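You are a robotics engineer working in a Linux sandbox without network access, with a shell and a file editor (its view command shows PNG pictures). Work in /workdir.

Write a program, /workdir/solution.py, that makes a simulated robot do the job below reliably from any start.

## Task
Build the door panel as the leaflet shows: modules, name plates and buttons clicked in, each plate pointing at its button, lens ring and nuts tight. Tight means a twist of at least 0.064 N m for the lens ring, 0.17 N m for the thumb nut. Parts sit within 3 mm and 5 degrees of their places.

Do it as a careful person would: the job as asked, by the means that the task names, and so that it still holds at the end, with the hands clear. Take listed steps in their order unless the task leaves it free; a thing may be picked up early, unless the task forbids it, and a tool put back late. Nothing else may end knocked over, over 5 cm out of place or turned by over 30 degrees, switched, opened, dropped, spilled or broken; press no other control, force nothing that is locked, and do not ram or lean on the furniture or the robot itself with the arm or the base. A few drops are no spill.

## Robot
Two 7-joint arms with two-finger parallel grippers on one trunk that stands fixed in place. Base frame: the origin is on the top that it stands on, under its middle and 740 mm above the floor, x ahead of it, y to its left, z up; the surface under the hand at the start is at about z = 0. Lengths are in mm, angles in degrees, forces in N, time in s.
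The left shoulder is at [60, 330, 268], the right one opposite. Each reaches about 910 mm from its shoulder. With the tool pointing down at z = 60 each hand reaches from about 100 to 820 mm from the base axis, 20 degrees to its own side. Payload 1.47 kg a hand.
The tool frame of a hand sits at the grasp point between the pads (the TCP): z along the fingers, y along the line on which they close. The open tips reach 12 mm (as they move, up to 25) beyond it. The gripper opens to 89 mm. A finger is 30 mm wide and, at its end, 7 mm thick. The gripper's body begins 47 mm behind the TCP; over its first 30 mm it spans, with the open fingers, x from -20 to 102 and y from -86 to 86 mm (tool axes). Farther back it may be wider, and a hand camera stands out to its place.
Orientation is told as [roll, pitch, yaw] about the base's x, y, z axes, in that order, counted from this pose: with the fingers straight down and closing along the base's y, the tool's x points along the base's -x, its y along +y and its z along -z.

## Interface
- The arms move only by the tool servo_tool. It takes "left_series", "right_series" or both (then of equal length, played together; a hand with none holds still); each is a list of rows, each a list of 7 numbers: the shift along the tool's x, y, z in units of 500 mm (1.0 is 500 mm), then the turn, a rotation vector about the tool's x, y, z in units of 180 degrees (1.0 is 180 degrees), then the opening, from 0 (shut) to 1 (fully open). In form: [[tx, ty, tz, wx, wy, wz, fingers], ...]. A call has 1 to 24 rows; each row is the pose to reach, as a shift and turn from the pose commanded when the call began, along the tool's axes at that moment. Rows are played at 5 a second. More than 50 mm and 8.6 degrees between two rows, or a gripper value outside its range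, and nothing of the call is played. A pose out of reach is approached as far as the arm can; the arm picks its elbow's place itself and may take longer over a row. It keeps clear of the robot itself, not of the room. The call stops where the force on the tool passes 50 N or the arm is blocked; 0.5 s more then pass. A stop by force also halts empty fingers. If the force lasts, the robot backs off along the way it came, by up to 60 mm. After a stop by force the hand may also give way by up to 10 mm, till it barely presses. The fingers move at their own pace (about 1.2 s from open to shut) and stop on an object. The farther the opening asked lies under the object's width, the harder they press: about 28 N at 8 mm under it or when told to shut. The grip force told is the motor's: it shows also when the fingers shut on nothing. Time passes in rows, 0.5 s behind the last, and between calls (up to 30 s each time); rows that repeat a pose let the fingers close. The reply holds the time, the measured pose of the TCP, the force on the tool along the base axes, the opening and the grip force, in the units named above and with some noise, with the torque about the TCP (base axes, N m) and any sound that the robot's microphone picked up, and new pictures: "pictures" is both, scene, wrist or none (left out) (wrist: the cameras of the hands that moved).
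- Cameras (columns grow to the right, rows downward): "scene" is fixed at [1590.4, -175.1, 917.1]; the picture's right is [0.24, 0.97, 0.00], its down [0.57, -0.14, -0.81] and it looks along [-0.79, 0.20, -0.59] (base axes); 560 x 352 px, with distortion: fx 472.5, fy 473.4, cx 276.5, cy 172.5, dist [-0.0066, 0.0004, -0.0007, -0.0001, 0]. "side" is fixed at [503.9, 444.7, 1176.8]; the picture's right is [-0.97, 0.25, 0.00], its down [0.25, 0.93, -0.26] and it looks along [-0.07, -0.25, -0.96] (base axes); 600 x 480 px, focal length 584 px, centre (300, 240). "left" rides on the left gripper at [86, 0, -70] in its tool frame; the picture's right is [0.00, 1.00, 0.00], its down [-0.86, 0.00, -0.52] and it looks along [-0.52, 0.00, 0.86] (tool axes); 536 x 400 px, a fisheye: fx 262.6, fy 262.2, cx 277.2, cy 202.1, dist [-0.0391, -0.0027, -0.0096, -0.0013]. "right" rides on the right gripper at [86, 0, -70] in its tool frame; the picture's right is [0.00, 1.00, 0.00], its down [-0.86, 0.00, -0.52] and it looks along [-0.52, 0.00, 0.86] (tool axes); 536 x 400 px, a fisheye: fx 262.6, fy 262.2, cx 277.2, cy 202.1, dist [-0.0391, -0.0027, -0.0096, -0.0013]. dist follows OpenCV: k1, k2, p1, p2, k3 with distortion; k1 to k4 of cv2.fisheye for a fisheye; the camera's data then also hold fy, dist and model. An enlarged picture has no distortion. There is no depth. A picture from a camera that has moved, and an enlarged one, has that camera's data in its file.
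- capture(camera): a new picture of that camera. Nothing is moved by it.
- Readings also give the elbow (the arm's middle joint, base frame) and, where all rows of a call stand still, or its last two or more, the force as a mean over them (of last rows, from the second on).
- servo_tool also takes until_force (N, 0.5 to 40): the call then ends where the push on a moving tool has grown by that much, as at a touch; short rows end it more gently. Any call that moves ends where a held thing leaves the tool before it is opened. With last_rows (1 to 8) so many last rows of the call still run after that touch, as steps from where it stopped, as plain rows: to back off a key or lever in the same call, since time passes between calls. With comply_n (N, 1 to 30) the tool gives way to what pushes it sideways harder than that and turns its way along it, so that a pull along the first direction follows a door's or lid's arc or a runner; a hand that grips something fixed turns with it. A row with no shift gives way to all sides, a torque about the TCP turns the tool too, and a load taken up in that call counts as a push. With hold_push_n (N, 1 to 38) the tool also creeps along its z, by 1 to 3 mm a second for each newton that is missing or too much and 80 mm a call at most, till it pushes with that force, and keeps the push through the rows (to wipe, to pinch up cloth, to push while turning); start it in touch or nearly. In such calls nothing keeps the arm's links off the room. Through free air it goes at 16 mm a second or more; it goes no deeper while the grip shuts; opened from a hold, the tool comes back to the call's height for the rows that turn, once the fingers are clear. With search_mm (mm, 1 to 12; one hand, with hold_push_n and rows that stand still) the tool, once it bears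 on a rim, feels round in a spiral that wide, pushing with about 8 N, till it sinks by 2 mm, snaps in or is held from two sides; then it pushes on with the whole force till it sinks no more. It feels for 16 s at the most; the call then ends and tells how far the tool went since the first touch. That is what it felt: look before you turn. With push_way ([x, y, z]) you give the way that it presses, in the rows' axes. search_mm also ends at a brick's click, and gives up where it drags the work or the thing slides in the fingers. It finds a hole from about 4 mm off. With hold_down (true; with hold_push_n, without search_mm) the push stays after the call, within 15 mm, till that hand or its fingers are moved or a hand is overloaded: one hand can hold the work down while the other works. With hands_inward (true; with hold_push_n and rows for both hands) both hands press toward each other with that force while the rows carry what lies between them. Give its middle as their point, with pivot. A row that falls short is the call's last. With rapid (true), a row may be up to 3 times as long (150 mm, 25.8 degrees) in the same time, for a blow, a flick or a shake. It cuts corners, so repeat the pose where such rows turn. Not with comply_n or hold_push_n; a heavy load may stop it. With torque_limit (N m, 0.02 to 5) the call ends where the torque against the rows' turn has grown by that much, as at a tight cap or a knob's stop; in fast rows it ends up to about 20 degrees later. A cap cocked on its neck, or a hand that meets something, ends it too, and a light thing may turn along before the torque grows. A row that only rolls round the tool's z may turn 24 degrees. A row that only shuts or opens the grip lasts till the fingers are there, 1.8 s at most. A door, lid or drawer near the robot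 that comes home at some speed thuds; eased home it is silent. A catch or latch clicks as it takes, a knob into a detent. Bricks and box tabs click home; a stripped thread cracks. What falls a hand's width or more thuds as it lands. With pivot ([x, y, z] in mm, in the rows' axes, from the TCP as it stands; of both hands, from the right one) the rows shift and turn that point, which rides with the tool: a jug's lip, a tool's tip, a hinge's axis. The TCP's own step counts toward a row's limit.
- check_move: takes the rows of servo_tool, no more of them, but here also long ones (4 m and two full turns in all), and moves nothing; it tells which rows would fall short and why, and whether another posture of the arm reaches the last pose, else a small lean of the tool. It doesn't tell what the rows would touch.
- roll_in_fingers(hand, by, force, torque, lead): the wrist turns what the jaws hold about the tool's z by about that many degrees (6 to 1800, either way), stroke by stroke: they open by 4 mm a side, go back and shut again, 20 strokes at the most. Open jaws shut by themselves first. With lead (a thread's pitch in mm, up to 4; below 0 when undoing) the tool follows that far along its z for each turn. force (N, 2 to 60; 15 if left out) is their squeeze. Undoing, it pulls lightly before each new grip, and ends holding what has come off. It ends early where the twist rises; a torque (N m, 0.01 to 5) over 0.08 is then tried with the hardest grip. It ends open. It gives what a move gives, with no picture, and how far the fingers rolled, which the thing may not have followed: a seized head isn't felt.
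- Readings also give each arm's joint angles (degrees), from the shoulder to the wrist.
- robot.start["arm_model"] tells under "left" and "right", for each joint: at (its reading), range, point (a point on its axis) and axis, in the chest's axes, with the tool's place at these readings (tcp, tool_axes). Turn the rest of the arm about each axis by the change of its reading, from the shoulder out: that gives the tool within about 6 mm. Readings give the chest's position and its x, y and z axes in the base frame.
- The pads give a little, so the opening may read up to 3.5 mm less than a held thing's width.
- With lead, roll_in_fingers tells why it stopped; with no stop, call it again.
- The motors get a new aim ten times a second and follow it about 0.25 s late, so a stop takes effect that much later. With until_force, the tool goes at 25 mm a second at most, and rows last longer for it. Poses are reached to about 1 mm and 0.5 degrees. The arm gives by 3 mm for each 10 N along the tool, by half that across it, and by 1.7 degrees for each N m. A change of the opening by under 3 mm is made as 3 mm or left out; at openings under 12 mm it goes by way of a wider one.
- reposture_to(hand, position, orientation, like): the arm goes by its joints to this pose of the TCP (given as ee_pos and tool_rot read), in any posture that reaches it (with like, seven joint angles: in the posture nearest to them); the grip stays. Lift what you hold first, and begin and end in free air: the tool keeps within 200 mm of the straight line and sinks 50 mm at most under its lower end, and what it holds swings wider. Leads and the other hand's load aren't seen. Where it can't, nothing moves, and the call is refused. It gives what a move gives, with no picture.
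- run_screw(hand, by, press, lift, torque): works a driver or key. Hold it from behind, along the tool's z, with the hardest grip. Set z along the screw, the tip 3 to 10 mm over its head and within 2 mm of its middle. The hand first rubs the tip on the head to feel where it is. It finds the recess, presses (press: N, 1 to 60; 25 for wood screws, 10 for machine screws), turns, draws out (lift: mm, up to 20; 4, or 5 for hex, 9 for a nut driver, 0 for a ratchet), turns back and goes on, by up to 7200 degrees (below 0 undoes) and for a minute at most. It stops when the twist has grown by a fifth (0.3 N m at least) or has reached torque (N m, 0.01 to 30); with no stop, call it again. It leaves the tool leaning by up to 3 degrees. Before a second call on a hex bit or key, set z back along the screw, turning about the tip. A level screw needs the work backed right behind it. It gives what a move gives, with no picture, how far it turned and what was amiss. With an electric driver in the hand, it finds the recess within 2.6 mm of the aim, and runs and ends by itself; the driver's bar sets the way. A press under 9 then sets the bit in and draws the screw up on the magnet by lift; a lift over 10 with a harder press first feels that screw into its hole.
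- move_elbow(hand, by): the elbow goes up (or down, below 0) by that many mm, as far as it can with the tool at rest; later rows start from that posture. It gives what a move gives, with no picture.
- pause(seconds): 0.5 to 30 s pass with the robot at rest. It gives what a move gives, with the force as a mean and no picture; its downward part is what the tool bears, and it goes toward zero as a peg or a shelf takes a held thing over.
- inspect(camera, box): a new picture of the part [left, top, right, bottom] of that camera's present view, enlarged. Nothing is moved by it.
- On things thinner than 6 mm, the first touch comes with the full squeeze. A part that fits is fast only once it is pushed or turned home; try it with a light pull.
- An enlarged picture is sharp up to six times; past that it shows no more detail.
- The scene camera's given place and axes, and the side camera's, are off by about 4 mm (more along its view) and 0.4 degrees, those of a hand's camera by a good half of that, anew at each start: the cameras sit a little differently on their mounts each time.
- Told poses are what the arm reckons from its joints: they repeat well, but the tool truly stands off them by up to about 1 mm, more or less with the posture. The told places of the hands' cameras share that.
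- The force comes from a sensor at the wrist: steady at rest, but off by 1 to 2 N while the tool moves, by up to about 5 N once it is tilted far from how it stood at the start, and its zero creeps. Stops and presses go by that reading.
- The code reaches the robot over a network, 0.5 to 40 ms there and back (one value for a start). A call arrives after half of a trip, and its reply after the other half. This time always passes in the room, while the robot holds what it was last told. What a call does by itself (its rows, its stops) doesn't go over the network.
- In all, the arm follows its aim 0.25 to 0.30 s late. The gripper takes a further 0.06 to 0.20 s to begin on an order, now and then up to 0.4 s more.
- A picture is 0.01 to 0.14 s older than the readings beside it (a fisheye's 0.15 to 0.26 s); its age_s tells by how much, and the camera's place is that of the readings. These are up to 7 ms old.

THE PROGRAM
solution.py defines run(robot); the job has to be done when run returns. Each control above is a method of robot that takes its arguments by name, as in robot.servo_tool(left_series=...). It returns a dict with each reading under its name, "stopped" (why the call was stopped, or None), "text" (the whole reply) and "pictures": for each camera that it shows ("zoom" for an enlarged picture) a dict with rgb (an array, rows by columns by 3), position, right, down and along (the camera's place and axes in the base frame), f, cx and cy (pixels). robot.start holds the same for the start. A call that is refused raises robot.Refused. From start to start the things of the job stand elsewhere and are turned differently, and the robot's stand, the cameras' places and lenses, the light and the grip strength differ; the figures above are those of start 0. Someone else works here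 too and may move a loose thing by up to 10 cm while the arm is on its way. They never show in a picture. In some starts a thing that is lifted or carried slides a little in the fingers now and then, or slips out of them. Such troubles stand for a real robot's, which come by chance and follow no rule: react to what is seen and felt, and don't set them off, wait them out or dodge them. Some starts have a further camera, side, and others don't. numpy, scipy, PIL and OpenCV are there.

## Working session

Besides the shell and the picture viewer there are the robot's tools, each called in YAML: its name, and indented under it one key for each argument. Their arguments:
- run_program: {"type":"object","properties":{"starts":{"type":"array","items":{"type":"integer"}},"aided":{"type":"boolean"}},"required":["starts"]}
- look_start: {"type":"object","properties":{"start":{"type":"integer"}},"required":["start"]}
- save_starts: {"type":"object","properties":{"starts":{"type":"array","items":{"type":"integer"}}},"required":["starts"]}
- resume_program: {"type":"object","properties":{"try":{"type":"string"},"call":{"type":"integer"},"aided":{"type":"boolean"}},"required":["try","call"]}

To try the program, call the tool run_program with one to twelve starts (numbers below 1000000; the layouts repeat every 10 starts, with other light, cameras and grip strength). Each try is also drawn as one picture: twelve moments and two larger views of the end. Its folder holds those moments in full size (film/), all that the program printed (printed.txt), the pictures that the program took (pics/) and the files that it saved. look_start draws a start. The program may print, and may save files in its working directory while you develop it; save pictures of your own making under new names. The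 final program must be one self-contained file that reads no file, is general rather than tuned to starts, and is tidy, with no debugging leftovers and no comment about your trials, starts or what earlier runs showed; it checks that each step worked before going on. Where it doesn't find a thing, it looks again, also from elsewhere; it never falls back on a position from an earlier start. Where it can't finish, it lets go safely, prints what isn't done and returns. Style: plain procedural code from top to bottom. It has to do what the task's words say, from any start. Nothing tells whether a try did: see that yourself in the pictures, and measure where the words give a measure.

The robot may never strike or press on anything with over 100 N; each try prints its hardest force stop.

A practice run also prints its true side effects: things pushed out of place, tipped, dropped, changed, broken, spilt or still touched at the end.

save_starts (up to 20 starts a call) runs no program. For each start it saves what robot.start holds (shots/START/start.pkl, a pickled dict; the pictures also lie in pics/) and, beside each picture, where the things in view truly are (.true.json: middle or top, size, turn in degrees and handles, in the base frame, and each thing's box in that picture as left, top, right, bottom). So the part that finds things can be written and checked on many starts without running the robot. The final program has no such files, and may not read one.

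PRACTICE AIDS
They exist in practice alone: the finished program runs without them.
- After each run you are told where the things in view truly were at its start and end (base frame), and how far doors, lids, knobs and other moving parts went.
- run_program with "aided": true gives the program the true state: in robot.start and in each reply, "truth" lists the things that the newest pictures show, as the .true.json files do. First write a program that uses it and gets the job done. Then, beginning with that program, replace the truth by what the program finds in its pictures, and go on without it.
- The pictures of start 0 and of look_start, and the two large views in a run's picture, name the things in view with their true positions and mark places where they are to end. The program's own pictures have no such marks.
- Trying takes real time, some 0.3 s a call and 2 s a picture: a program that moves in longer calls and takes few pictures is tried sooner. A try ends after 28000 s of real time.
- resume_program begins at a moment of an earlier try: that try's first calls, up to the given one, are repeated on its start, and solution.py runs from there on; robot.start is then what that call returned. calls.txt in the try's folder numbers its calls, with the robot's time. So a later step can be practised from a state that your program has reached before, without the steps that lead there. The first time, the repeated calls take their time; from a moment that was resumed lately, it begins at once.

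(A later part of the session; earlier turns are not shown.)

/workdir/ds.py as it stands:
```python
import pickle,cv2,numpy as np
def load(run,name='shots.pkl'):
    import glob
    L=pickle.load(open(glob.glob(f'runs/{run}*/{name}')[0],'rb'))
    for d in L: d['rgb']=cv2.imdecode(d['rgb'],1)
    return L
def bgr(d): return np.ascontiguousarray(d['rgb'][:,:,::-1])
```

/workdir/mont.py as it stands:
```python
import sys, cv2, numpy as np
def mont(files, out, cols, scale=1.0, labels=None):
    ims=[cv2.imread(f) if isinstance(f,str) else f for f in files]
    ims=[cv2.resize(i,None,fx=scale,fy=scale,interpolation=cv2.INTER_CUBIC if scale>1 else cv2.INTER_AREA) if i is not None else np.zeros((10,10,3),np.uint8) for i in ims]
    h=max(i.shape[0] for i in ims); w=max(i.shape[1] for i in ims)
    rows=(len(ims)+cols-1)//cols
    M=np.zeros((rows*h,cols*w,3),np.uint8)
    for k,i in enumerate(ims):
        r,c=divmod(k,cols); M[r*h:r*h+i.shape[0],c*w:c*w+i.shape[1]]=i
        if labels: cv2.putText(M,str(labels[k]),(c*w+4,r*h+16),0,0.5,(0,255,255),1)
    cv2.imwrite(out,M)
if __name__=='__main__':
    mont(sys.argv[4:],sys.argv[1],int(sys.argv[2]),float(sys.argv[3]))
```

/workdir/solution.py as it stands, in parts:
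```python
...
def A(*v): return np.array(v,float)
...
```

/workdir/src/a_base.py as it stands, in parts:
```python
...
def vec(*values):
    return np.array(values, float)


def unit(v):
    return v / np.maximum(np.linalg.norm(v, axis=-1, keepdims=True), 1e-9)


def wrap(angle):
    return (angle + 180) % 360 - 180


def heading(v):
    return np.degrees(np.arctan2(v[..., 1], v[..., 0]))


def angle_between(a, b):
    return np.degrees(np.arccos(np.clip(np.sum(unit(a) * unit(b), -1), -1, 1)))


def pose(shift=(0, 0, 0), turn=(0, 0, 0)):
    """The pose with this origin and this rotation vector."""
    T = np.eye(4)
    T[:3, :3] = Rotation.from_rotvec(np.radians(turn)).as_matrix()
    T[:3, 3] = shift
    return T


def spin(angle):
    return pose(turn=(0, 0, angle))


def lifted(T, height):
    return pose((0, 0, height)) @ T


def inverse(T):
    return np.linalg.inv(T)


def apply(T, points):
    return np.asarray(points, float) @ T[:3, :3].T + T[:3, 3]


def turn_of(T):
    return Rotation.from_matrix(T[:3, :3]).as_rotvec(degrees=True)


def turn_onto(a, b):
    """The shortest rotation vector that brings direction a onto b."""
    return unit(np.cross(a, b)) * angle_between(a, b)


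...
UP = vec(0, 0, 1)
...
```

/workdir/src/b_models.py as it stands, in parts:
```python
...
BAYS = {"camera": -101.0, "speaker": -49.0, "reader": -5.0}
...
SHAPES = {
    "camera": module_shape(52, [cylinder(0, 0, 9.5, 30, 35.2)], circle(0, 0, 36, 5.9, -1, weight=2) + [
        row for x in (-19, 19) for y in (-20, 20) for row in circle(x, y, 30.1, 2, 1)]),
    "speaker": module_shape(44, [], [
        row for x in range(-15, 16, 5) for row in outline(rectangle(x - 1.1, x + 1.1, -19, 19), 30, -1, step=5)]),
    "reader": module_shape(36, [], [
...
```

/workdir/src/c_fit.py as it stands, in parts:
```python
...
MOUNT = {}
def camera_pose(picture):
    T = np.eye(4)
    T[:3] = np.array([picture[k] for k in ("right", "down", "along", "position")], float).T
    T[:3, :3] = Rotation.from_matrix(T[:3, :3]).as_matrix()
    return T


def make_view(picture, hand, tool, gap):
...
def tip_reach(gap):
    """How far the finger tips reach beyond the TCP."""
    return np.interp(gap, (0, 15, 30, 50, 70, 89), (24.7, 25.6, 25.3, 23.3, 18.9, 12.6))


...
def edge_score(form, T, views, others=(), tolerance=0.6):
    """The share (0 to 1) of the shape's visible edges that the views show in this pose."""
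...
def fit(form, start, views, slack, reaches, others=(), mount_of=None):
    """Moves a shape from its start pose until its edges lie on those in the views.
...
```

View /workdir/start0/pics/000_side.png

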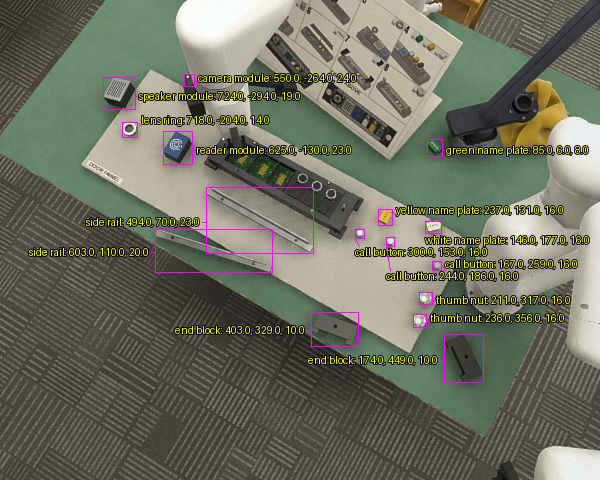

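View /workdir/start0/pics/000_scene.png

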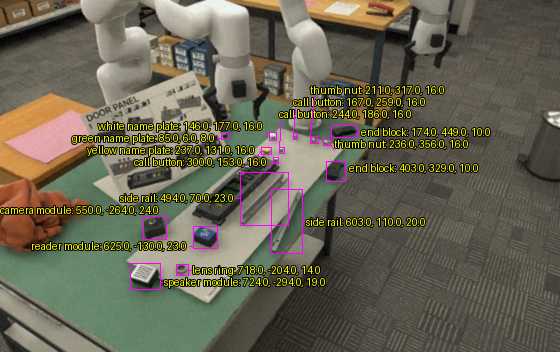

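```bash
cd /workdir && python3 -c "
import json
L=json.load(open('layouts.json'))
ab={'side rail':'rail','end block':'blk','camera module':'cam','speaker module':'spk','reader module':'rdr','lens ring':'ring','white name plate':'W','yellow name plate':'Y','green name plate':'G','call button':'btn','thumb nut':'nut'}
for k in range(10):
    print('L%d'%k, '; '.join('%s(%d,%d,%d)y%d%s'%(ab[t['name']],*t['centre'],t['yaw'],' t%d'%t['tilt'] if t['tilt'] else '') for t in sorted(L[k],key=lambda t:ab[t['name']])))
"; ls v | head -80; ls runs
```

```text
L0 G(85,6,8)y23; W(146,177,16)y90; Y(237,131,16)y135; blk(174,449,10)y-173; blk(403,329,10)y-125; btn(300,153,16)y153; btn(244,186,16)y96; btn(167,259,16)y-46; cam(550,-264,24)y-177 t10; nut(211,317,16)y-88; nut(236,356,16)y149; rail(494,70,23)y135; rail(603,110,20)y147 t9; rdr(625,-130,23)y138; ring(718,-204,14)y111; spk(724,-294,19)y144 t11
L1 G(194,173,16)y135; W(65,210,9)y65 t90; Y(237,131,16)y135; blk(410,304,16)y123 t7; blk(291,303,18)y135; btn(290,167,16)y42; btn(243,257,16)y-54; btn(151,269,16)y-112; cam(580,-191,26)y135; nut(228,313,16)y-117; nut(258,415,11)y-141 t84; rail(494,70,23)y135; rail(610,71,23)y-26; rdr(641,-120,23)y-149; ring(701,-214,14)y-59; spk(500,-300,15)y2
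L2 G(194,173,16)y135; W(105,186,13)y90 t21; Y(237,131,16)y135; blk(477,153,18)y-142; blk(291,303,18)y135; btn(283,177,16)y135; btn(240,219,16)y135; btn(163,258,16)y59; cam(578,-223,26)y-39; nut(201,324,16)y128; nut(391,310,9)y-63 t10; rail(494,70,23)y135; rail(649,69,15)y-40; rdr(697,-91,23)y-168; ring(693,-198,14)y25; spk(608,-330,20)y145 t10
L3 G(159,138,16)y135; W(52,157,9)y146 t90; Y(202,95,16)y135; blk(246,413,10)y46; blk(412,227,16)y124 t8; btn(272,146,16)y-51; btn(206,156,16)y-38; btn(160,191,16)y-155; cam(552,-286,26)y154; nut(216,255,16)y10; nut(199,354,9)y-68 t11; rail(582,101,15)y139; rail(482,53,23)y107; rdr(645,-102,23)y-176; ring(671,-196,14)y-54; spk(592,-369,21)y-137 t19
L4 G(194,103,16)y135; W(67,72,8)y-141; Y(237,60,16)y135; blk(416,234,10)y46; blk(307,275,18)y-82; btn(294,132,16)y146; btn(252,153,16)y-149; btn(166,200,16)y14; cam(578,-311,26)y-149; nut(210,264,16)y-96; nut(182,314,8)y-31; rail(494,0,23)y135; rail(611,17,21)y127 t16; rdr(647,-148,23)y-81; ring(708,-224,14)y-55; spk(484,-431,15)y-71
L5 G(165,185,16)y-68; W(126,209,16)y32; Y(237,131,16)y135; blk(441,266,16)y133 t8; blk(212,454,10)y86; btn(285,230,16)y-9; btn(240,219,16)y135; btn(223,266,16)y148; cam(531,-320,18)y139; nut(223,329,16)y135; nut(308,420,8)y-113; rail(421,149,23)y-54; rail(541,124,23)y-40; rdr(662,-113,23)y132; ring(728,-177,14)y135; spk(684,-264,23)y-127
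L6 G(182,93,16)y-103; W(139,145,16)y-43; Y(237,60,16)y135; blk(350,321,10)y-137; blk(500,155,13)y-146 t16; btn(283,106,16)y135; btn(240,149,16)y135; btn(180,208,16)y-148; cam(458,-393,18)y-147; nut(223,258,16)y135; nut(196,317,8)y117; rail(333,146,23)y138; rail(641,-44,23)y-76; rdr(640,-227,23)y91; ring(728,-247,14)y135; spk(791,-363,15)y-176
L7 G(182,182,16)y63; W(69,124,8)y36; Y(293,141,16)y-70; blk(444,246,18)y-61 t10; blk(291,303,18)y135; btn(271,182,16)y-165; btn(240,219,16)y135; btn(203,291,16)y-154; cam(580,-191,26)y135; nut(221,344,16)y45; nut(243,382,16)y-15; rail(494,70,23)y135; rail(572,110,23)y112; rdr(753,-88,23)y122; ring(690,-161,14)y45; spk(635,-242,23)y-100
L8 G(194,173,16)y135; W(106,48,8)y-45; Y(237,131,16)y135; blk(398,270,18)y36; blk(25,134,10)y43; btn(280,199,16)y14; btn(240,219,16)y135; btn(167,280,16)y-35; cam(588,-265,26)y-108; nut(212,332,16)y-137; nut(245,421,8)y-88; rail(733,-108,23)y134; rail(804,-55,7)y-45 t90; rdr(661,-109,23)y135; ring(711,-164,14)y44; spk(654,-258,23)y137
L9 G(103,-15,8)y-16; W(101,193,12)y77 t16; Y(237,60,16)y135; blk(403,152,18)y-57; blk(375,252,17)y167 t10; btn(285,127,16)y-154; btn(220,161,16)y-171; btn(193,221,16)y-114; cam(601,-271,26)y-95; nut(223,258,16)y135; nut(207,390,8)y118; rail(494,0,23)y135; rail(634,16,20)y-60 t7; rdr(749,-152,23)y-77; ring(716,-257,14)y22; spk(685,-437,15)y-50
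a.png
b.png
c.png
002_start1
003_start1
004_start1
005_start5
006_start5
007_start1
008_start1
009_start21
009_start25
```

```bash
cd /workdir && ls runs/002_start1 runs/002_start1/pics runs/003_start1/pics | head -70; ls pics | head; python3 - <<'E'
from ds import *
from mont import mont
L=load('008')
print([(i,d['tag']) for i,d in enumerate(L)])
mont([bgr(d) for d in L[:12]],'v/a.png',4)
E
```

```text
runs/002_start1:
calls.txt
film
film.png
pics
printed.txt
solution.py

runs/002_start1/pics:
000_left.json
000_left.png
000_right.json
000_right.png
000_scene.json
000_scene.png
000_side.json
000_side.png
001_zoom.json
001_zoom.png
002_zoom.json
002_zoom.png
003_zoom.json
003_zoom.png
004_zoom.json
004_zoom.png
005_zoom.json
005_zoom.png
006_zoom.json
006_zoom.png
007_zoom.json
007_zoom.png
008_zoom.json
008_zoom.png
009_zoom.json
009_zoom.png

runs/003_start1/pics:
000_left.json
000_left.png
000_right.json
000_right.png
000_scene.json
000_scene.png
000_side.json
000_side.png
003_right.json
003_right.png
003_scene.json
003_scene.png
004_zoom.json
004_zoom.png
005_zoom.json
005_zoom.png
006_zoom.json
006_zoom.png
007_zoom.json
007_zoom.png
008_zoom.json
008_zoom.png
009_zoom.json
009_zoom.png
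010_zoom.json
010_zoom.png
011_zoom.json
011_zoom.png
012_zoom.json
012_zoom.png
013_zoom.json
013_zoom.png
014_zoom.json
[(0, 'camera'), (1, 'ring'), (2, 'rail'), (3, 'rail'), (4, 'yellow'), (5, 'button'), (6, 'block'), (7, 'block'), (8, 'block'), (9, 'nut'), (10, 'nut'), (11, 'nut'), (12, 'nut'), (13, 'hand'), (14, 'hand'), (15, 'hand')]
```

View /workdir/v/a.png

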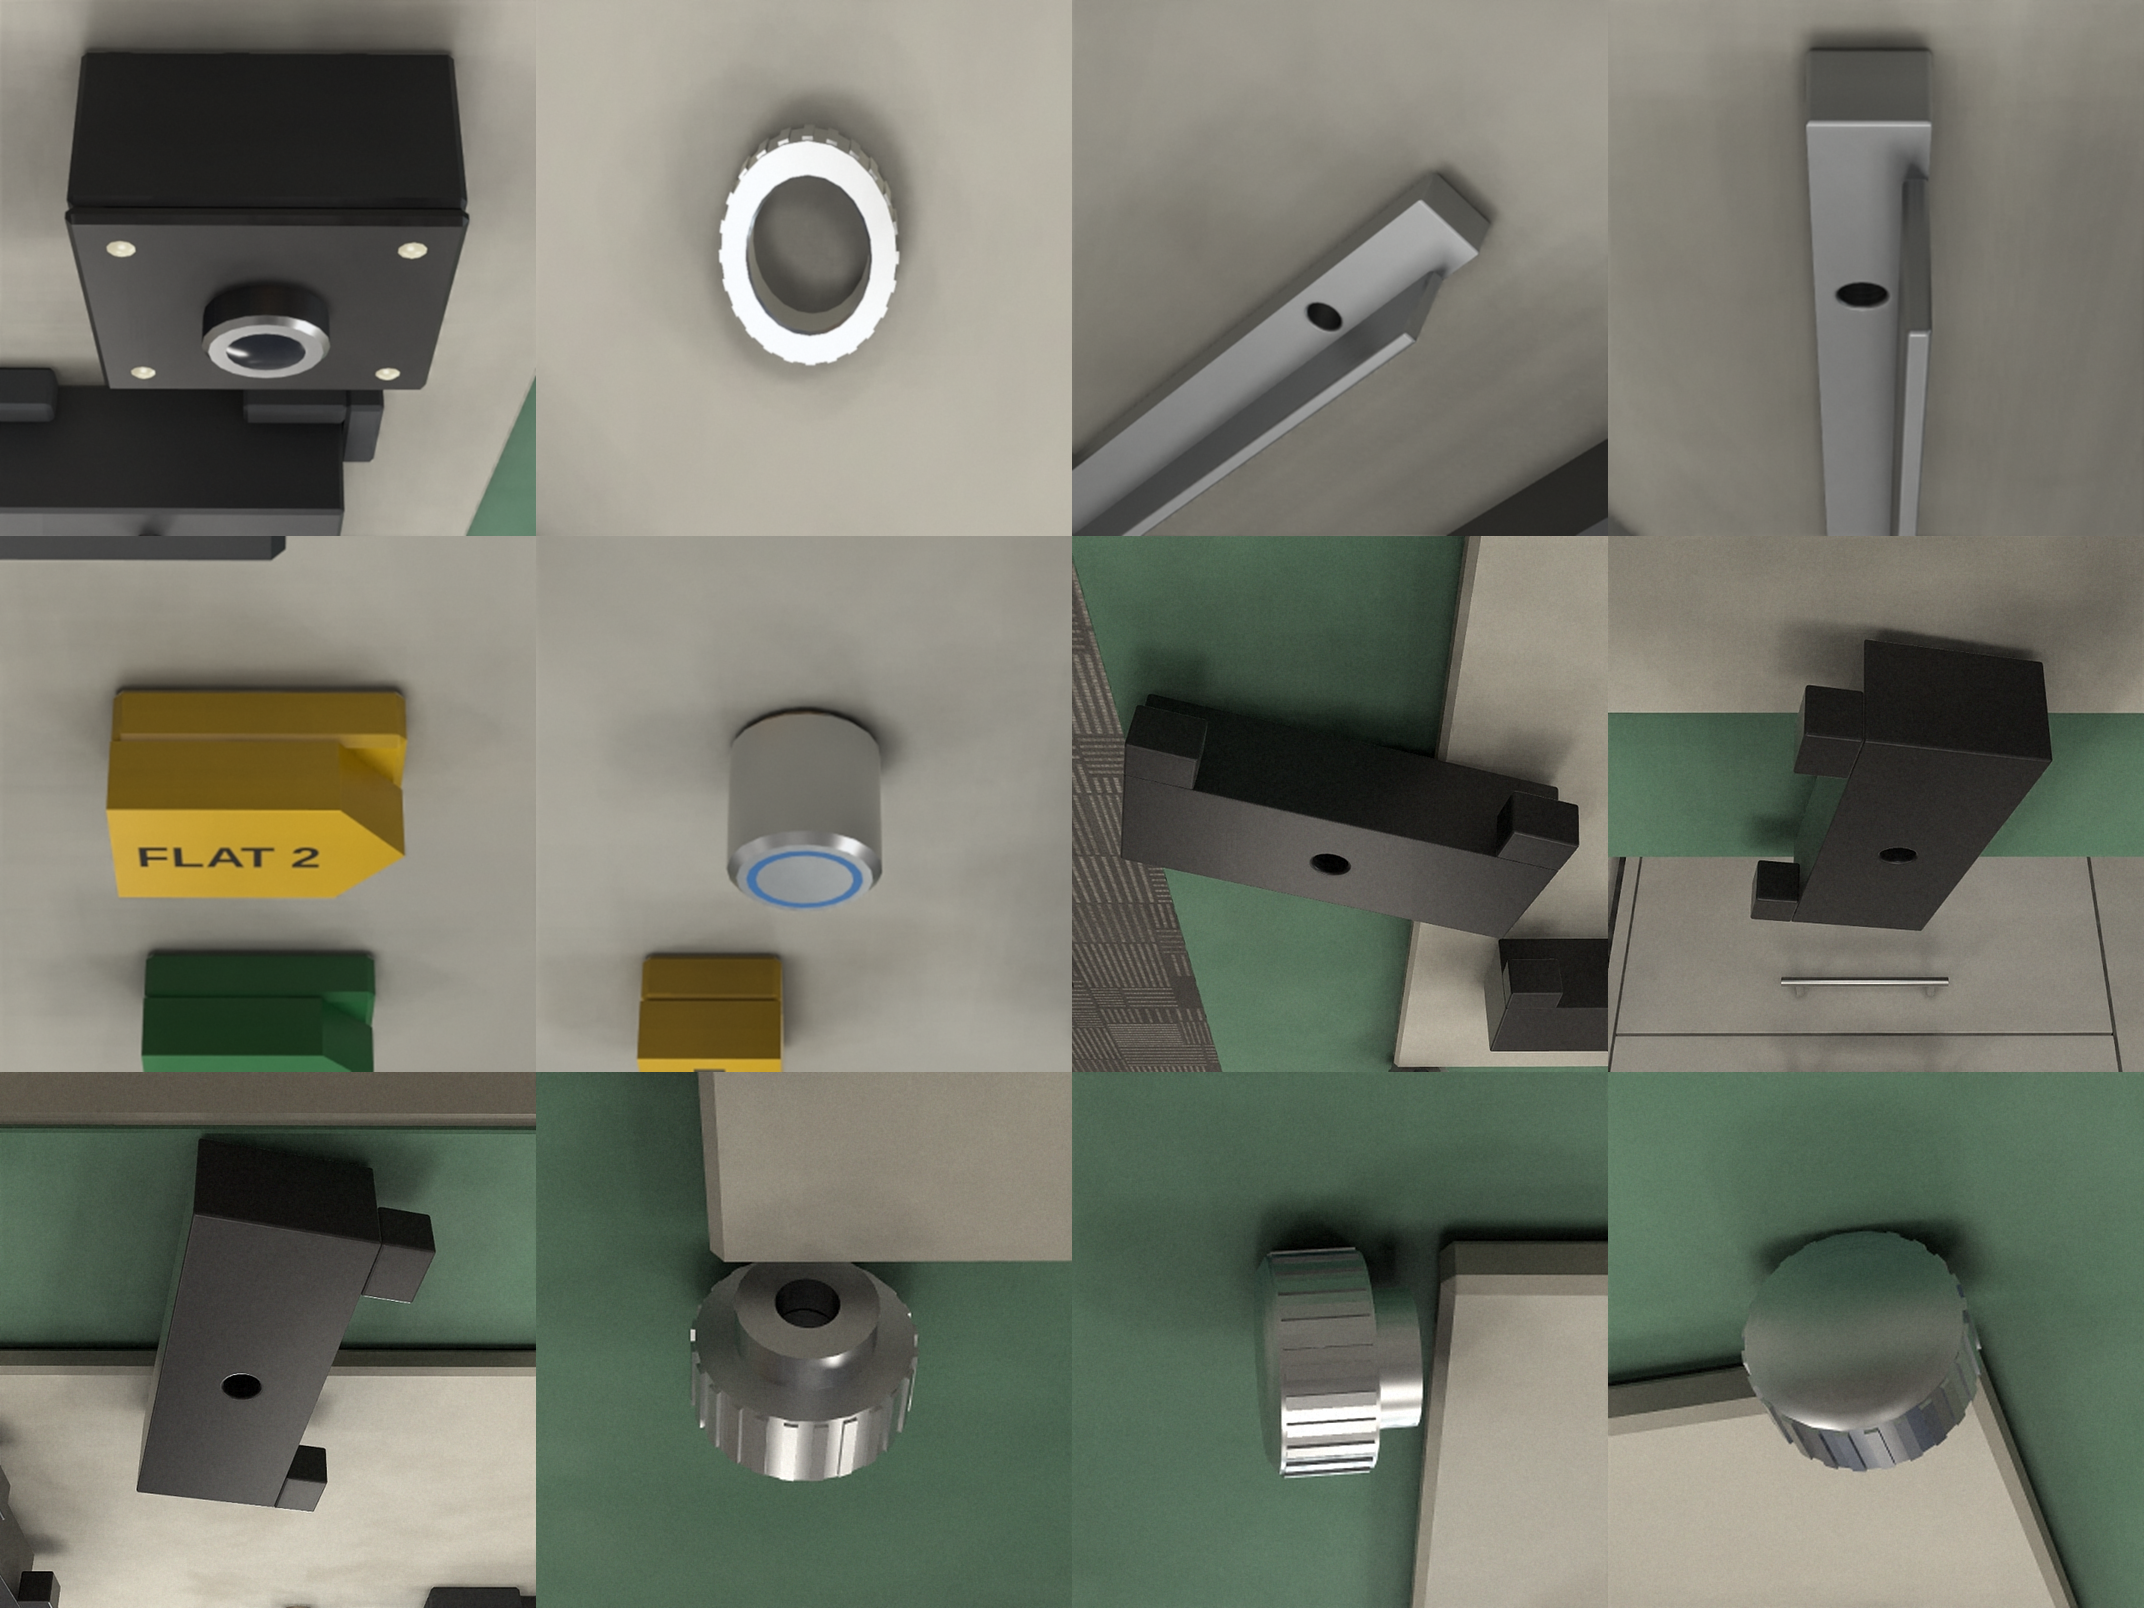

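```bash
cd /workdir && python3 - <<'E'
from ds import *
from mont import mont
import numpy as np
L=load('007')
g=lambda d:(255*(bgr(d)/255.)**0.7).astype(np.uint8)
mont([g(L[i]) for i in (0,2,4,6,8,11,50,53)],'v/a.png',4,0.9)
E
python3 mont.py v/b.png 3 1 runs/002_start1/pics/00[1-9]_zoom.png
```

```text
(no output)
```

View /workdir/v/a.png

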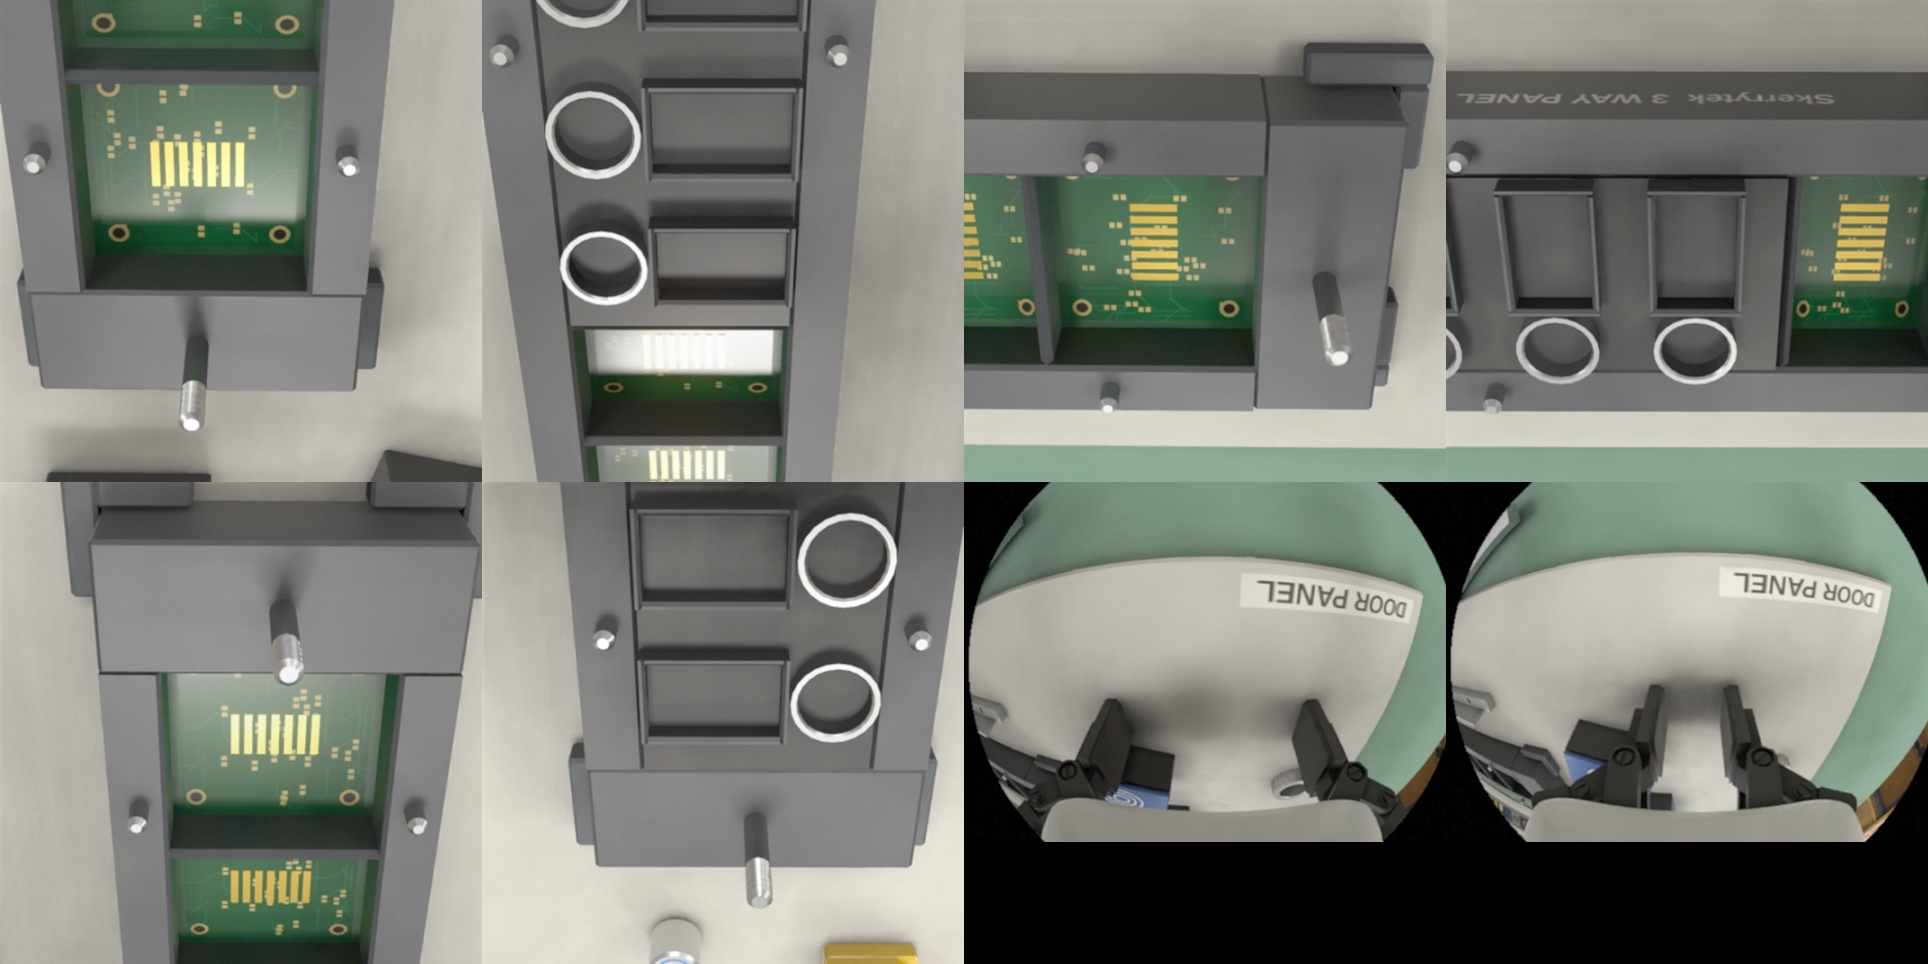

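View /workdir/v/b.png

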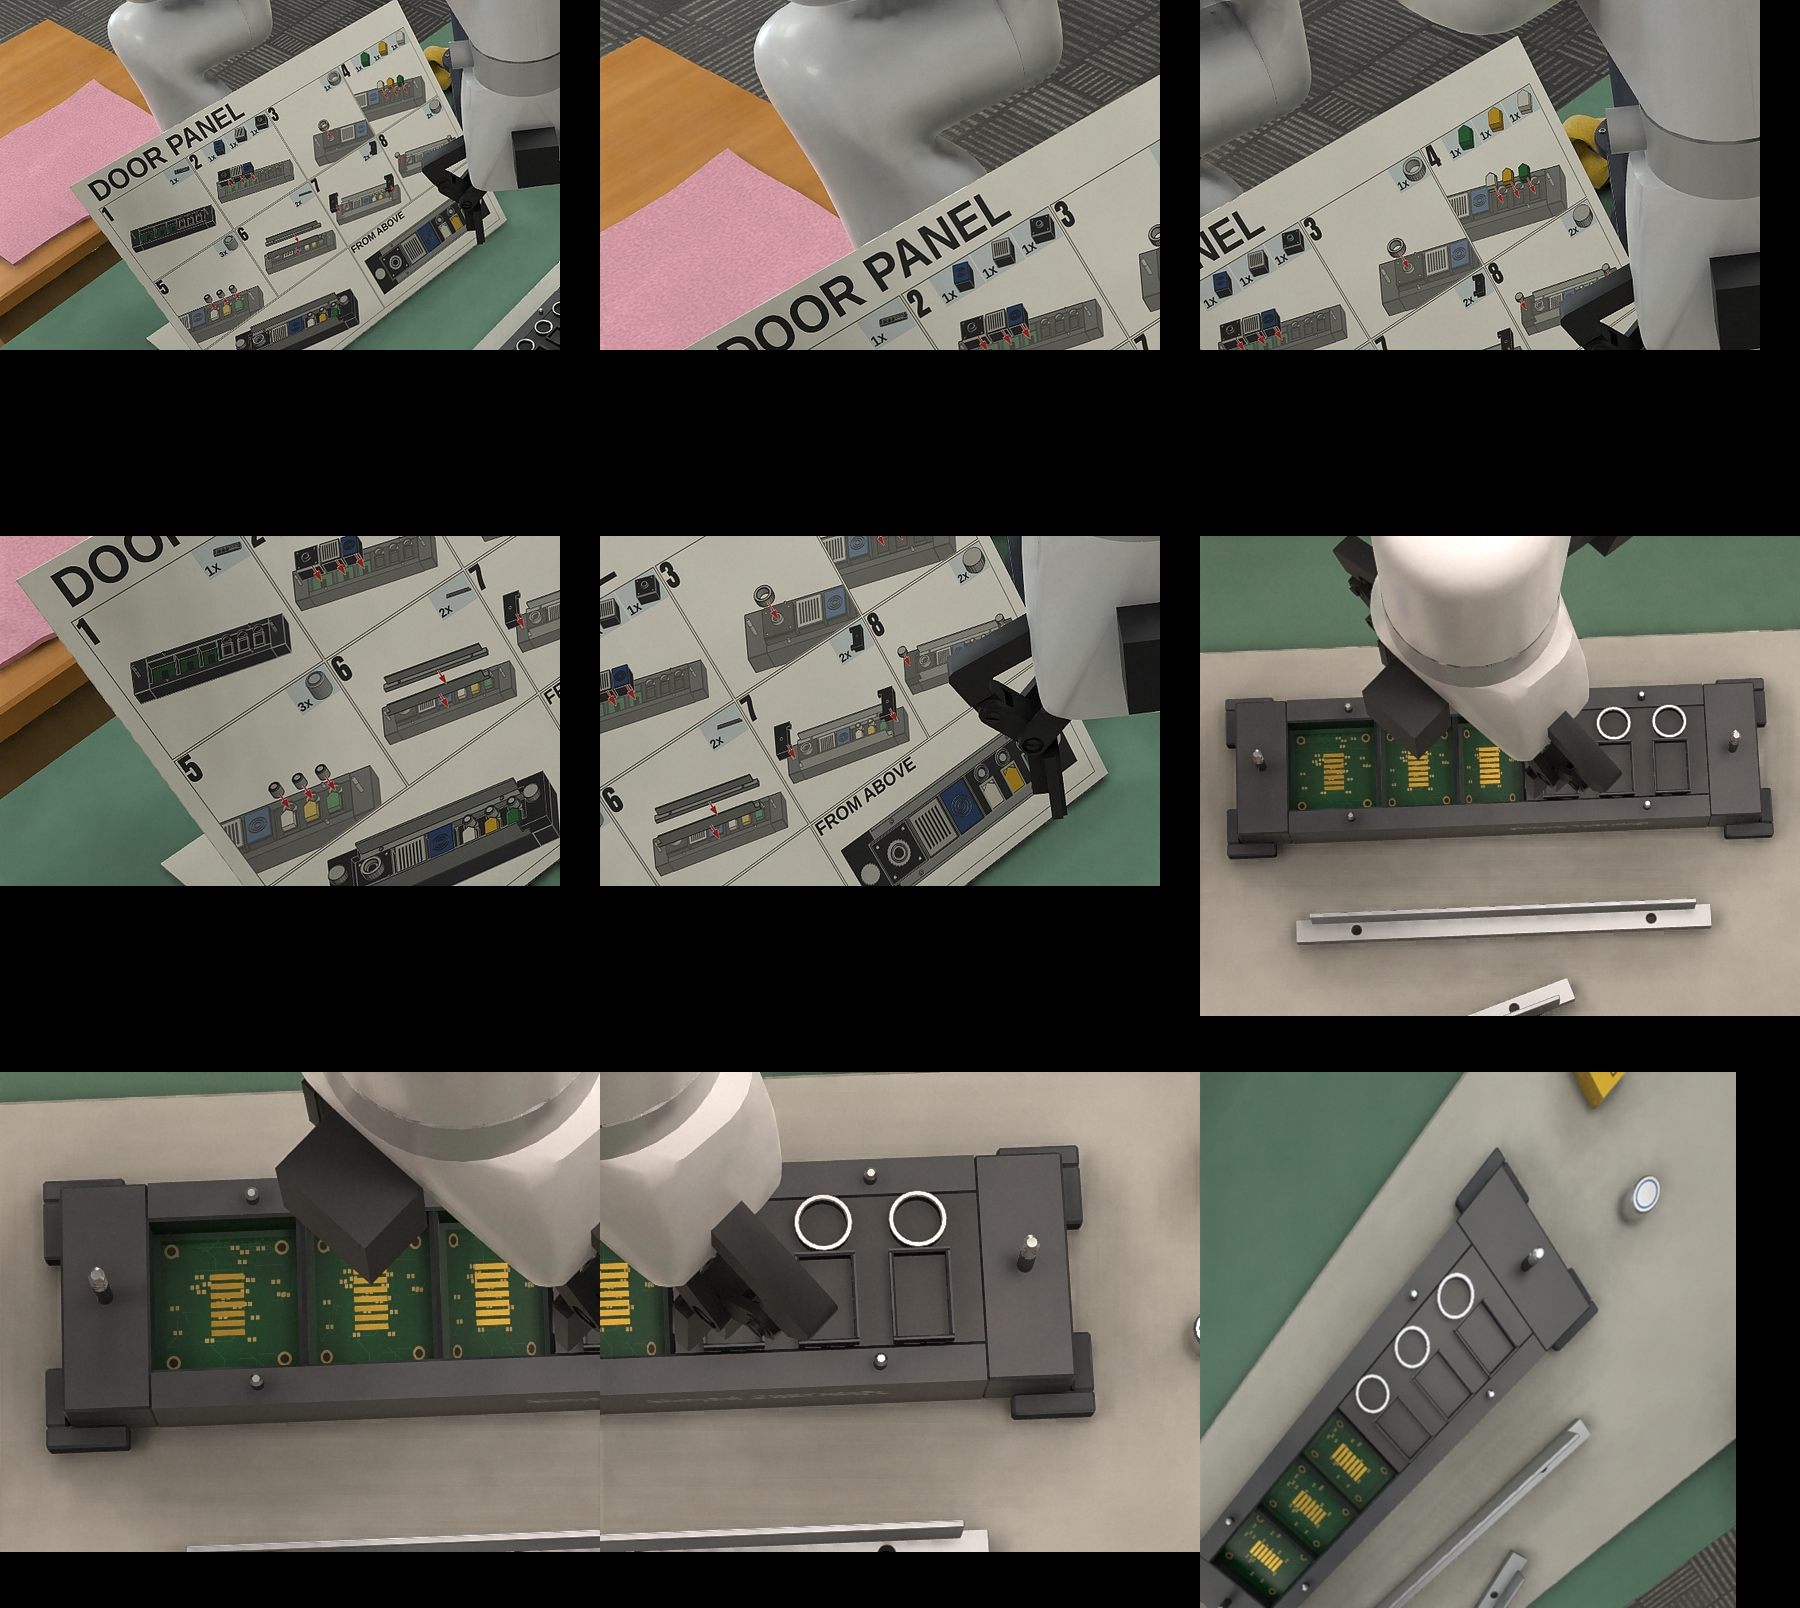

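```bash
cd /workdir && python3 - <<'E'
import pickle,numpy as np
d=pickle.load(open('shots/1/start.pkl','rb'))
for k,v in d.items():
    if k=='pictures':
        for n,p in v.items(): print(n,{a:(b if a!='rgb' else b.shape) for a,b in p.items()})
    elif k=='text': print(k,v[:300])
    else: print(k,v)
E
cat runs/008_start1/calls.txt | head -12 | cut -c1-250
```

```text
stopped None
text time: 0.0
left_ee_pos: [377.3, 387.4, 351.1]
left_tool_rot: [0.0, 0.0, 0.0]
left_wrist_force: [0.0, 0.0, 0.1]
left_ft_torque: [0.0, 0.0, 0.0]
left_finger_gap: 88.8
left_grasp_force: 0.0
left_joint angles: [-47.6, -34.7, 26.3, 124.0, 14.6, 87.9, 153.9]
left_elbow: [-9.0, 220.2, 536.0]
right_ee_pos: [
time 0.0
left_ee_pos [377.3, 387.4, 351.1]
left_tool_rot [0.0, 0.0, 0.0]
left_wrist_force [0.0, 0.0, 0.1]
left_ft_torque [0.0, 0.0, 0.0]
left_finger_gap 88.8
left_grasp_force 0.0
left_joint angles [-47.6, -34.7, 26.3, 124.0, 14.6, 87.9, 153.9]
left_elbow [-9.0, 220.2, 536.0]
right_ee_pos [462.5, 27.1, 313.4]
right_tool_rot [0.0, -0.1, -0.1]
right_wrist_force [0.0, 0.0, 0.0]
right_ft_torque [-0.01, 0.0, 0.0]
right_finger_gap 88.8
right_grasp_force 0.0
right_joint angles [33.1, 12.0, 9.7, 88.3, -2.1, 79.9, -136.9]
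right_elbow [147.9, -262.2, 543.9]
chest position [0.0, 0.1, 267.8]
chest axes [[1.0, 0.0, 0.0], [0.0, 1.0, 0.0], [0.0, 0.0, 1.0]]
scene {'position': array([1052.8,  -22.2,  873.6]), 'right': array([0.1702, 0.9854, 0.    ]), 'down': array([ 0.7766, -0.1341, -0.6155]), 'along': array([-0.6065,  0.1048, -0.7881]), 'f': 406.9, 'cx': 276.5, 'cy': 172.5, 'fy': 407.6, 'dist': array([-0.0066,  0.0004, -0.0007, -0.0001,  0.    ]), 'model': 'radial', 'age_s': 0.031, 'rgb': (352, 560, 3)}
right {'position': array([377.1,  26.9, 383.6]), 'right': array([ 1.5e-03,  1.0e+00, -8.0e-04]), 'down': array([ 0.8549, -0.0009,  0.5188]), 'along': array([ 0.5188, -0.0015, -0.8549]), 'f': 262.6, 'cx': 277.2, 'cy': 202.1, 'fy': 262.2, 'dist': array([-0.0391, -0.0027, -0.0096, -0.0013]), 'model': 'fisheye', 'age_s': 0.202, 'rgb': (400, 536, 3)}
left {'position': array([291.7, 386.6, 422.1]), 'right': array([-4.e-04,  1.e+00, -4.e-04]), 'down': array([8.558e-01, 5.000e-04, 5.173e-01]), 'along': array([ 5.173e-01, -1.000e-04, -8.558e-01]), 'f': 262.6, 'cx': 277.2, 'cy': 202.1, 'fy': 262.2, 'dist': array([-0.0391, -0.0027, -0.0096, -0.0013]), 'model': 'fisheye', 'age_s': 0.178, 'rgb': (400, 536, 3)}
side {'position': array([ 684.3,  266.2, 1415.6]), 'right': array([-0.6763,  0.7366,  0.    ]), 'down': array([ 0.7166,  0.6579, -0.2314]), 'along': array([-0.1705, -0.1565, -0.9728]), 'f': 659.4, 'cx': 300.0, 'cy': 240.0, 'age_s': 0.026, 'rgb': (480, 600, 3)}
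arm_model {'left': {'at': [-47.63, -34.69, 26.26, 124.02, 14.59, 87.92, 153.92], 'range': [[-175.0, 175.0], [-116.0, 118.0], [-175.0, 175.0], [-3.0, 181.0], [-175.0, 175.0], [-95.0, 178.0], [-175.0, 175.0]], 'point': [[60.0, 330.0, 0.0], [60.0, 330.0, 0.0], [-52.4, 206.8, 240.9], [-9.2, 219.7, 267.7], [309.3, 354.0, 330.0], [309.3, 354.0, 330.0], [377.5, 387.4, 233.0]], 'axis': [[0.0, 0.0, -1.0], [-0.7388, 0.674, 0.0], [0.3836, 0.4205, -0.8222], [-0.4173, 0.8732, 0.2519], [-0.8974, -0.4396, 0.037], [-0.4399, 0.8981, 0.0001], [0.0007, 0.0002, 1.0]], 'slides': [False, False, False, False, False, False, False], 'tcp': [377.4, 387.3, 83.2], 'tool_axes': [[-1.0, -0.0003, 0.0007], [-0.0003, 1.0, -0.0002], [-0.0007, -0.0002, -1.0]]}, 'right': {'at': [33.13, 11.95, 9.72, 88.32, -2.1, 79.89, -136.9], 'range': [[-175.0, 175.0], [-116.0, 118.0], [-175.0, 175.0], [-3.0, 181.0], [-175.0, 175.0], [-95.0, 178.0], [-175.0, 175.0]], 'point': [[60.0, -330.0, 0.0], [60.0, -330.0, 0.0], [110.8, -296.8, 286.7], [148.4, -261.8, 276.0], [406.8, -24.6, 292.2], [406.8, -24.6, 292.2], [462.5, 27.2, 195.2]], 'axis': [[0.0, 0.0, 1.0], [-0.5465, 0.8375, 0.0], [0.1734, 0.1132, 0.9783], [-0.677, 0.7352, 0.035], [0.7201, 0.6714, -0.1753], [-0.6821, 0.7312, -0.0012], [0.001, -0.0007, -1.0]], 'slides': [False, False, False, False, False, False, False], 'tcp': [462.6, 27.1, 45.4], 'tool_axes': [[-1.0, 0.0016, -0.001], [0.0016, 1.0, -0.0007], [0.001, -0.0007, -1.0]]}}
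1 4.6 s servo_tool
2 8.6 s servo_tool
3 12.9 s servo_tool
4 16.3 s servo_tool
5 17.7 s servo_tool
6 17.7 s inspect
7 19.1 s servo_tool
8 21.6 s servo_tool
9 23.3 s servo_tool
10 23.3 s inspect
11 24.2 s servo_tool
12 25.2 s servo_tool
```

```bash
mkdir -p /workdir/x && cd /workdir && cat > x/m0.py <<'E'


# ---------------------------------------------------------------- experiment motion layer
import pickle, time
STATE, GRIP, LENS, SHOTS = {}, {}, {}, []
HANDS = ("left", "right")
SHOULDER = {"left": vec(60, 330, 268), "right": vec(60, -330, 268)}
DOWN = pose(turn=(0, 180, 0))

def order(control, **a):
    reply = getattr(STATE["robot"], control)(**a)
    STATE.update(reply)
    return reply

def tool(hand):
    T = pose(STATE[hand + "_ee_pos"])
    T[:3, :3] = Rotation.from_euler("xyz", STATE[hand + "_tool_rot"], degrees=True).as_matrix() @ DOWN[:3, :3]
    return T

def gap_of(hand): return STATE[hand + "_finger_gap"]

def init(robot):
    STATE.update(robot.start, robot=robot)
    for h in HANDS:
        GRIP[h] = gap_of(h)
        LENS[h] = robot.start["pictures"][h]
        MOUNT[h] = inverse(tool(h)) @ camera_pose(LENS[h])

def azimuth(hand, p): return heading(np.asarray(p)[:2] - SHOULDER[hand][:2])

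def split(T):
    tilt = turn_onto(-UP, T[:3, 2])
    return tilt, heading((pose(turn=-tilt) @ T)[:3, 0])

def upright(p, facing, tilt=(0, 0, 0)):
    return pose(p, tilt) @ spin(facing + 180) @ DOWN

def path(hand, A, B, step=45, astep=8):
    (t0, y0), (t1, y1) = split(A), split(B)
    p0, p1 = A[:3, 3], B[:3, 3]
    sg = 1 if hand == "left" else -1
    rel0 = wrap(y0 - azimuth(hand, p0))
    rel0 += 360 * round((sg * STATE[hand + "_joint angles"][6] - rel0) / 360)
    dy = wrap(y1 - azimuth(hand, p1)) - rel0 + wrap(azimuth(hand, p1) - azimuth(hand, p0))
    n = max(1, int(np.ceil(max(np.linalg.norm(p1 - p0) / step, np.hypot(dy, np.linalg.norm(t1 - t0)) * 1.05 / astep))))
    return [upright(p0 + (p1 - p0) * k / n, y0 + dy * k / n, t0 + (t1 - t0) * k / n) for k in range(1, n + 1)]

def rows_for(hand, poses):
    back = inverse(tool(hand))
    return [[*map(float, D[:3, 3] / 500), *map(float, turn_of(D) / 180), float(np.clip(GRIP[hand] / 88.8, 0, 1))] for D in (back @ T for T in poses)]

def play(hand, poses, **o):
    return order("servo_tool", **{hand + "_series": rows_for(hand, poses)}, **o)

def goto(hand, T, gap=None, step=45, hold=1, **o):
    if gap is not None: GRIP[hand] = gap
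    W = path(hand, tool(hand), T, step)
    W += [W[-1]] * hold
    while W:
        part, W = W[:22], W[22:]
        r = play(hand, part, **o)
        if r["stopped"]: break
    return r

def grip(hand, gap):
    GRIP[hand] = gap
    return play(hand, [tool(hand)])

def raw_pixel(hand, points):
    lens = LENS[hand]
    local = apply(inverse(tool(hand) @ MOUNT[hand]), points)
    t = np.arctan2(np.linalg.norm(local[..., :2], axis=-1, keepdims=True), local[..., 2:])
    bent = t * (1 + sum(k * t ** (2 * n + 2) for n, k in enumerate(lens["dist"])))
    return vec(lens["cx"], lens["cy"]) + lens["f"] * bent * unit(local[..., :2])

def photo(hand, point, radius, tag=""):
    u, v = raw_pixel(hand, point)
    half = max(36, LENS[hand]["f"] * radius / np.linalg.norm(point - (tool(hand) @ MOUNT[hand])[:3, 3]))
    u, v = np.clip(u, half, 535 - half), np.clip(v, half, 399 - half)
    pic = STATE["robot"].inspect(camera=hand, box=[int(u - half), int(v - half), int(u - half) + int(2 * half), int(v - half) + int(2 * half)])["pictures"]["zoom"]
    T = tool(hand)
    d = dict(pic, rgb=cv2.imencode('.png', pic['rgb'])[1], tag=tag, hand=hand, pose=(T[:3, 3], T[:3, :3]), gap=gap_of(hand), mount=MOUNT[hand].copy(), joints=STATE[hand + "_joint angles"])
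    SHOTS.append(d)
    return make_view(pic, hand, T, gap_of(hand))

def dump(): pickle.dump(SHOTS, open('shots.pkl', 'wb'))

def st(h, tag=""):
    r = STATE
    extra = [l for l in r["text"].split("\n") if l and not l.startswith(("left_", "right_", "time", "chest"))]
    print(f"{tag} t={r['time']} p={r[h+'_ee_pos']} rpy={r[h+'_tool_rot']} F={r[h+'_wrist_force']} T={r[h+'_ft_torque']} gap={r[h+'_finger_gap']} gf={r[h+'_grasp_force']}", *extra)

def show(T): return f"{T[:3,3].round(2)} yaw {heading(T[:3,0]):.2f} tilt {angle_between(T[:3,2],UP):.2f}"

def looking(hand, point, facing, distance=190, lean=0):
    T = upright((0, 0, 0), facing) @ pose(turn=(0, lean, 0))
    T[:3, 3] = point - apply(T @ MOUNT[hand], (0, -0.12 * distance, distance))
    return T

def park(h):
    p = vec(150, 680 if h == "left" else -680, 380) if h == "left" else vec(480, -480, 330)
    goto(h, lifted(tool(h), max(0, 330 - tool(h)[2, 3])), hold=0)
    goto(h, upright(p, azimuth(h, p)))

def calibrate(h, P):
    vs = []
    for x, turn in ((-70, -80), (-90, 0), (90, 0), (70, 80)):
        p = apply(P, (x, 0, 30))
        goto(h, looking(h, p, azimuth(h, p) + turn, 210), hold=2)
        vs.append(photo(h, p, 85, "panel"))
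    m0 = MOUNT[h].copy()
    P = fit(SHAPES["panel"], P, vs, (5, 5, .1, .05, .05, 2), (4, 3, 2, 1.5, 1, .7, .5, .5), mount_of=h)
    print("panel", show(P), edge_score(SHAPES["panel"], P, vs), MOUNT[h][:3, 3] - m0[:3, 3], turn_of(m0 @ inverse(MOUNT[h])))
    return P
E
cat > x/e7.py <<'E'

def run(robot):
    init(robot); h = "right"
    park("left")
    P = calibrate(h, pose((425, -0.5, 8), (0, 0, 135)))
    for name, T in (("camera", pose((580, -191, 8), (0, 0, 135))), ("speaker", pose((500, -300, 0), (0, 0, 2))), ("reader", pose((641, -120, 8), (0, 0, -149)))):
        F = SHAPES[name]
        p = apply(T, (0, 0, 25))
        yaw = heading(T[:3, 0])
        if abs(wrap(yaw - azimuth(h, p))) > 90: T = T @ spin(180); yaw += 180
        vs = []
        for lean in (20, -5):
            goto(h, looking(h, p, yaw, 190, lean), gap=72, hold=2); vs.append(photo(h, p, 50, name))
        T = fit(F, T, vs, (3, 3, 1, 1, 1, 3), (3, 2, 1.5, 1, .7, .5)); print(name, show(T), edge_score(F, T, vs))
        hold = pose((0, 0, 30 - 7 + tip_reach(54))) @ DOWN @ spin(180)
        G = T @ hold
        goto(h, lifted(G, 40), hold=0); goto(h, G, step=20); st(h, "at")
        grip(h, 30); st(h, "shut")
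        H = inverse(tool(h)) @ T
        goto(h, lifted(tool(h), 70)); st(h, "up")
        v = photo(h, apply(tool(h) @ H, (0, 0, 20)), 45, name + " held")
        T2 = fit(F, tool(h) @ H, [v], (2, 2, 1, 2, 2, 2), (3, 2, 1.5, 1, .7, .5)); H2 = inverse(tool(h)) @ T2
        print("in hand", (inverse(H) @ H2)[:3, 3].round(2), turn_of(inverse(H) @ H2).round(2), edge_score(F, T2, [v]))
        goal = P @ pose((BAYS[name], 0, 30), (0, 0, 180))
        goto(h, lifted(goal, 45) @ inverse(H2), hold=0)
        goto(h, lifted(goal, 5) @ inverse(H2), hold=2); st(h, "over")
        v = photo(h, apply(goal, (0, 0, 10)), 60, name + " over")
        T3 = fit(F, tool(h) @ H2, [v], (2, 2, 1, 2, 2, 2), (2, 1.5, 1, .7, .5))
        P3 = fit(SHAPES["panel"], P, [v], (1, 1, .2, .05, .05, .2), (2, 1.5, 1, .7, .5), others=[(F["solids"], T3)])
        print("rel", (inverse(P) @ T3)[:3, 3].round(2), (inverse(P3) @ T3)[:3, 3].round(2), turn_of(spin(180) @ inverse(P3) @ T3).round(2))
        goto(h, lifted(tool(h), -32), step=4, hold=0, until_force=4); st(h, "touch"); print("  bottom", (inverse(P) @ tool(h) @ H2)[:3, 3].round(2))
        for f in (8, 16, 24):
            play(h, [tool(h)] * 4, hold_push_n=f); st(h, f"push {f}")
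        grip(h, 70); st(h, "open")
        goto(h, lifted(tool(h), 60), hold=2)
        v = photo(h, apply(goal, (0, 0, 10)), 60, name + " done")
    dump()
E
cat > mk2.sh <<'E'
#!/bin/bash
cat src/a_base.py src/b_models.py src/c_fit.py x/m0.py x/$1.py > solution.py
E
chmod +x mk2.sh; ./mk2.sh e7; python3 -c "import solution"
```

```text
(no output)
```

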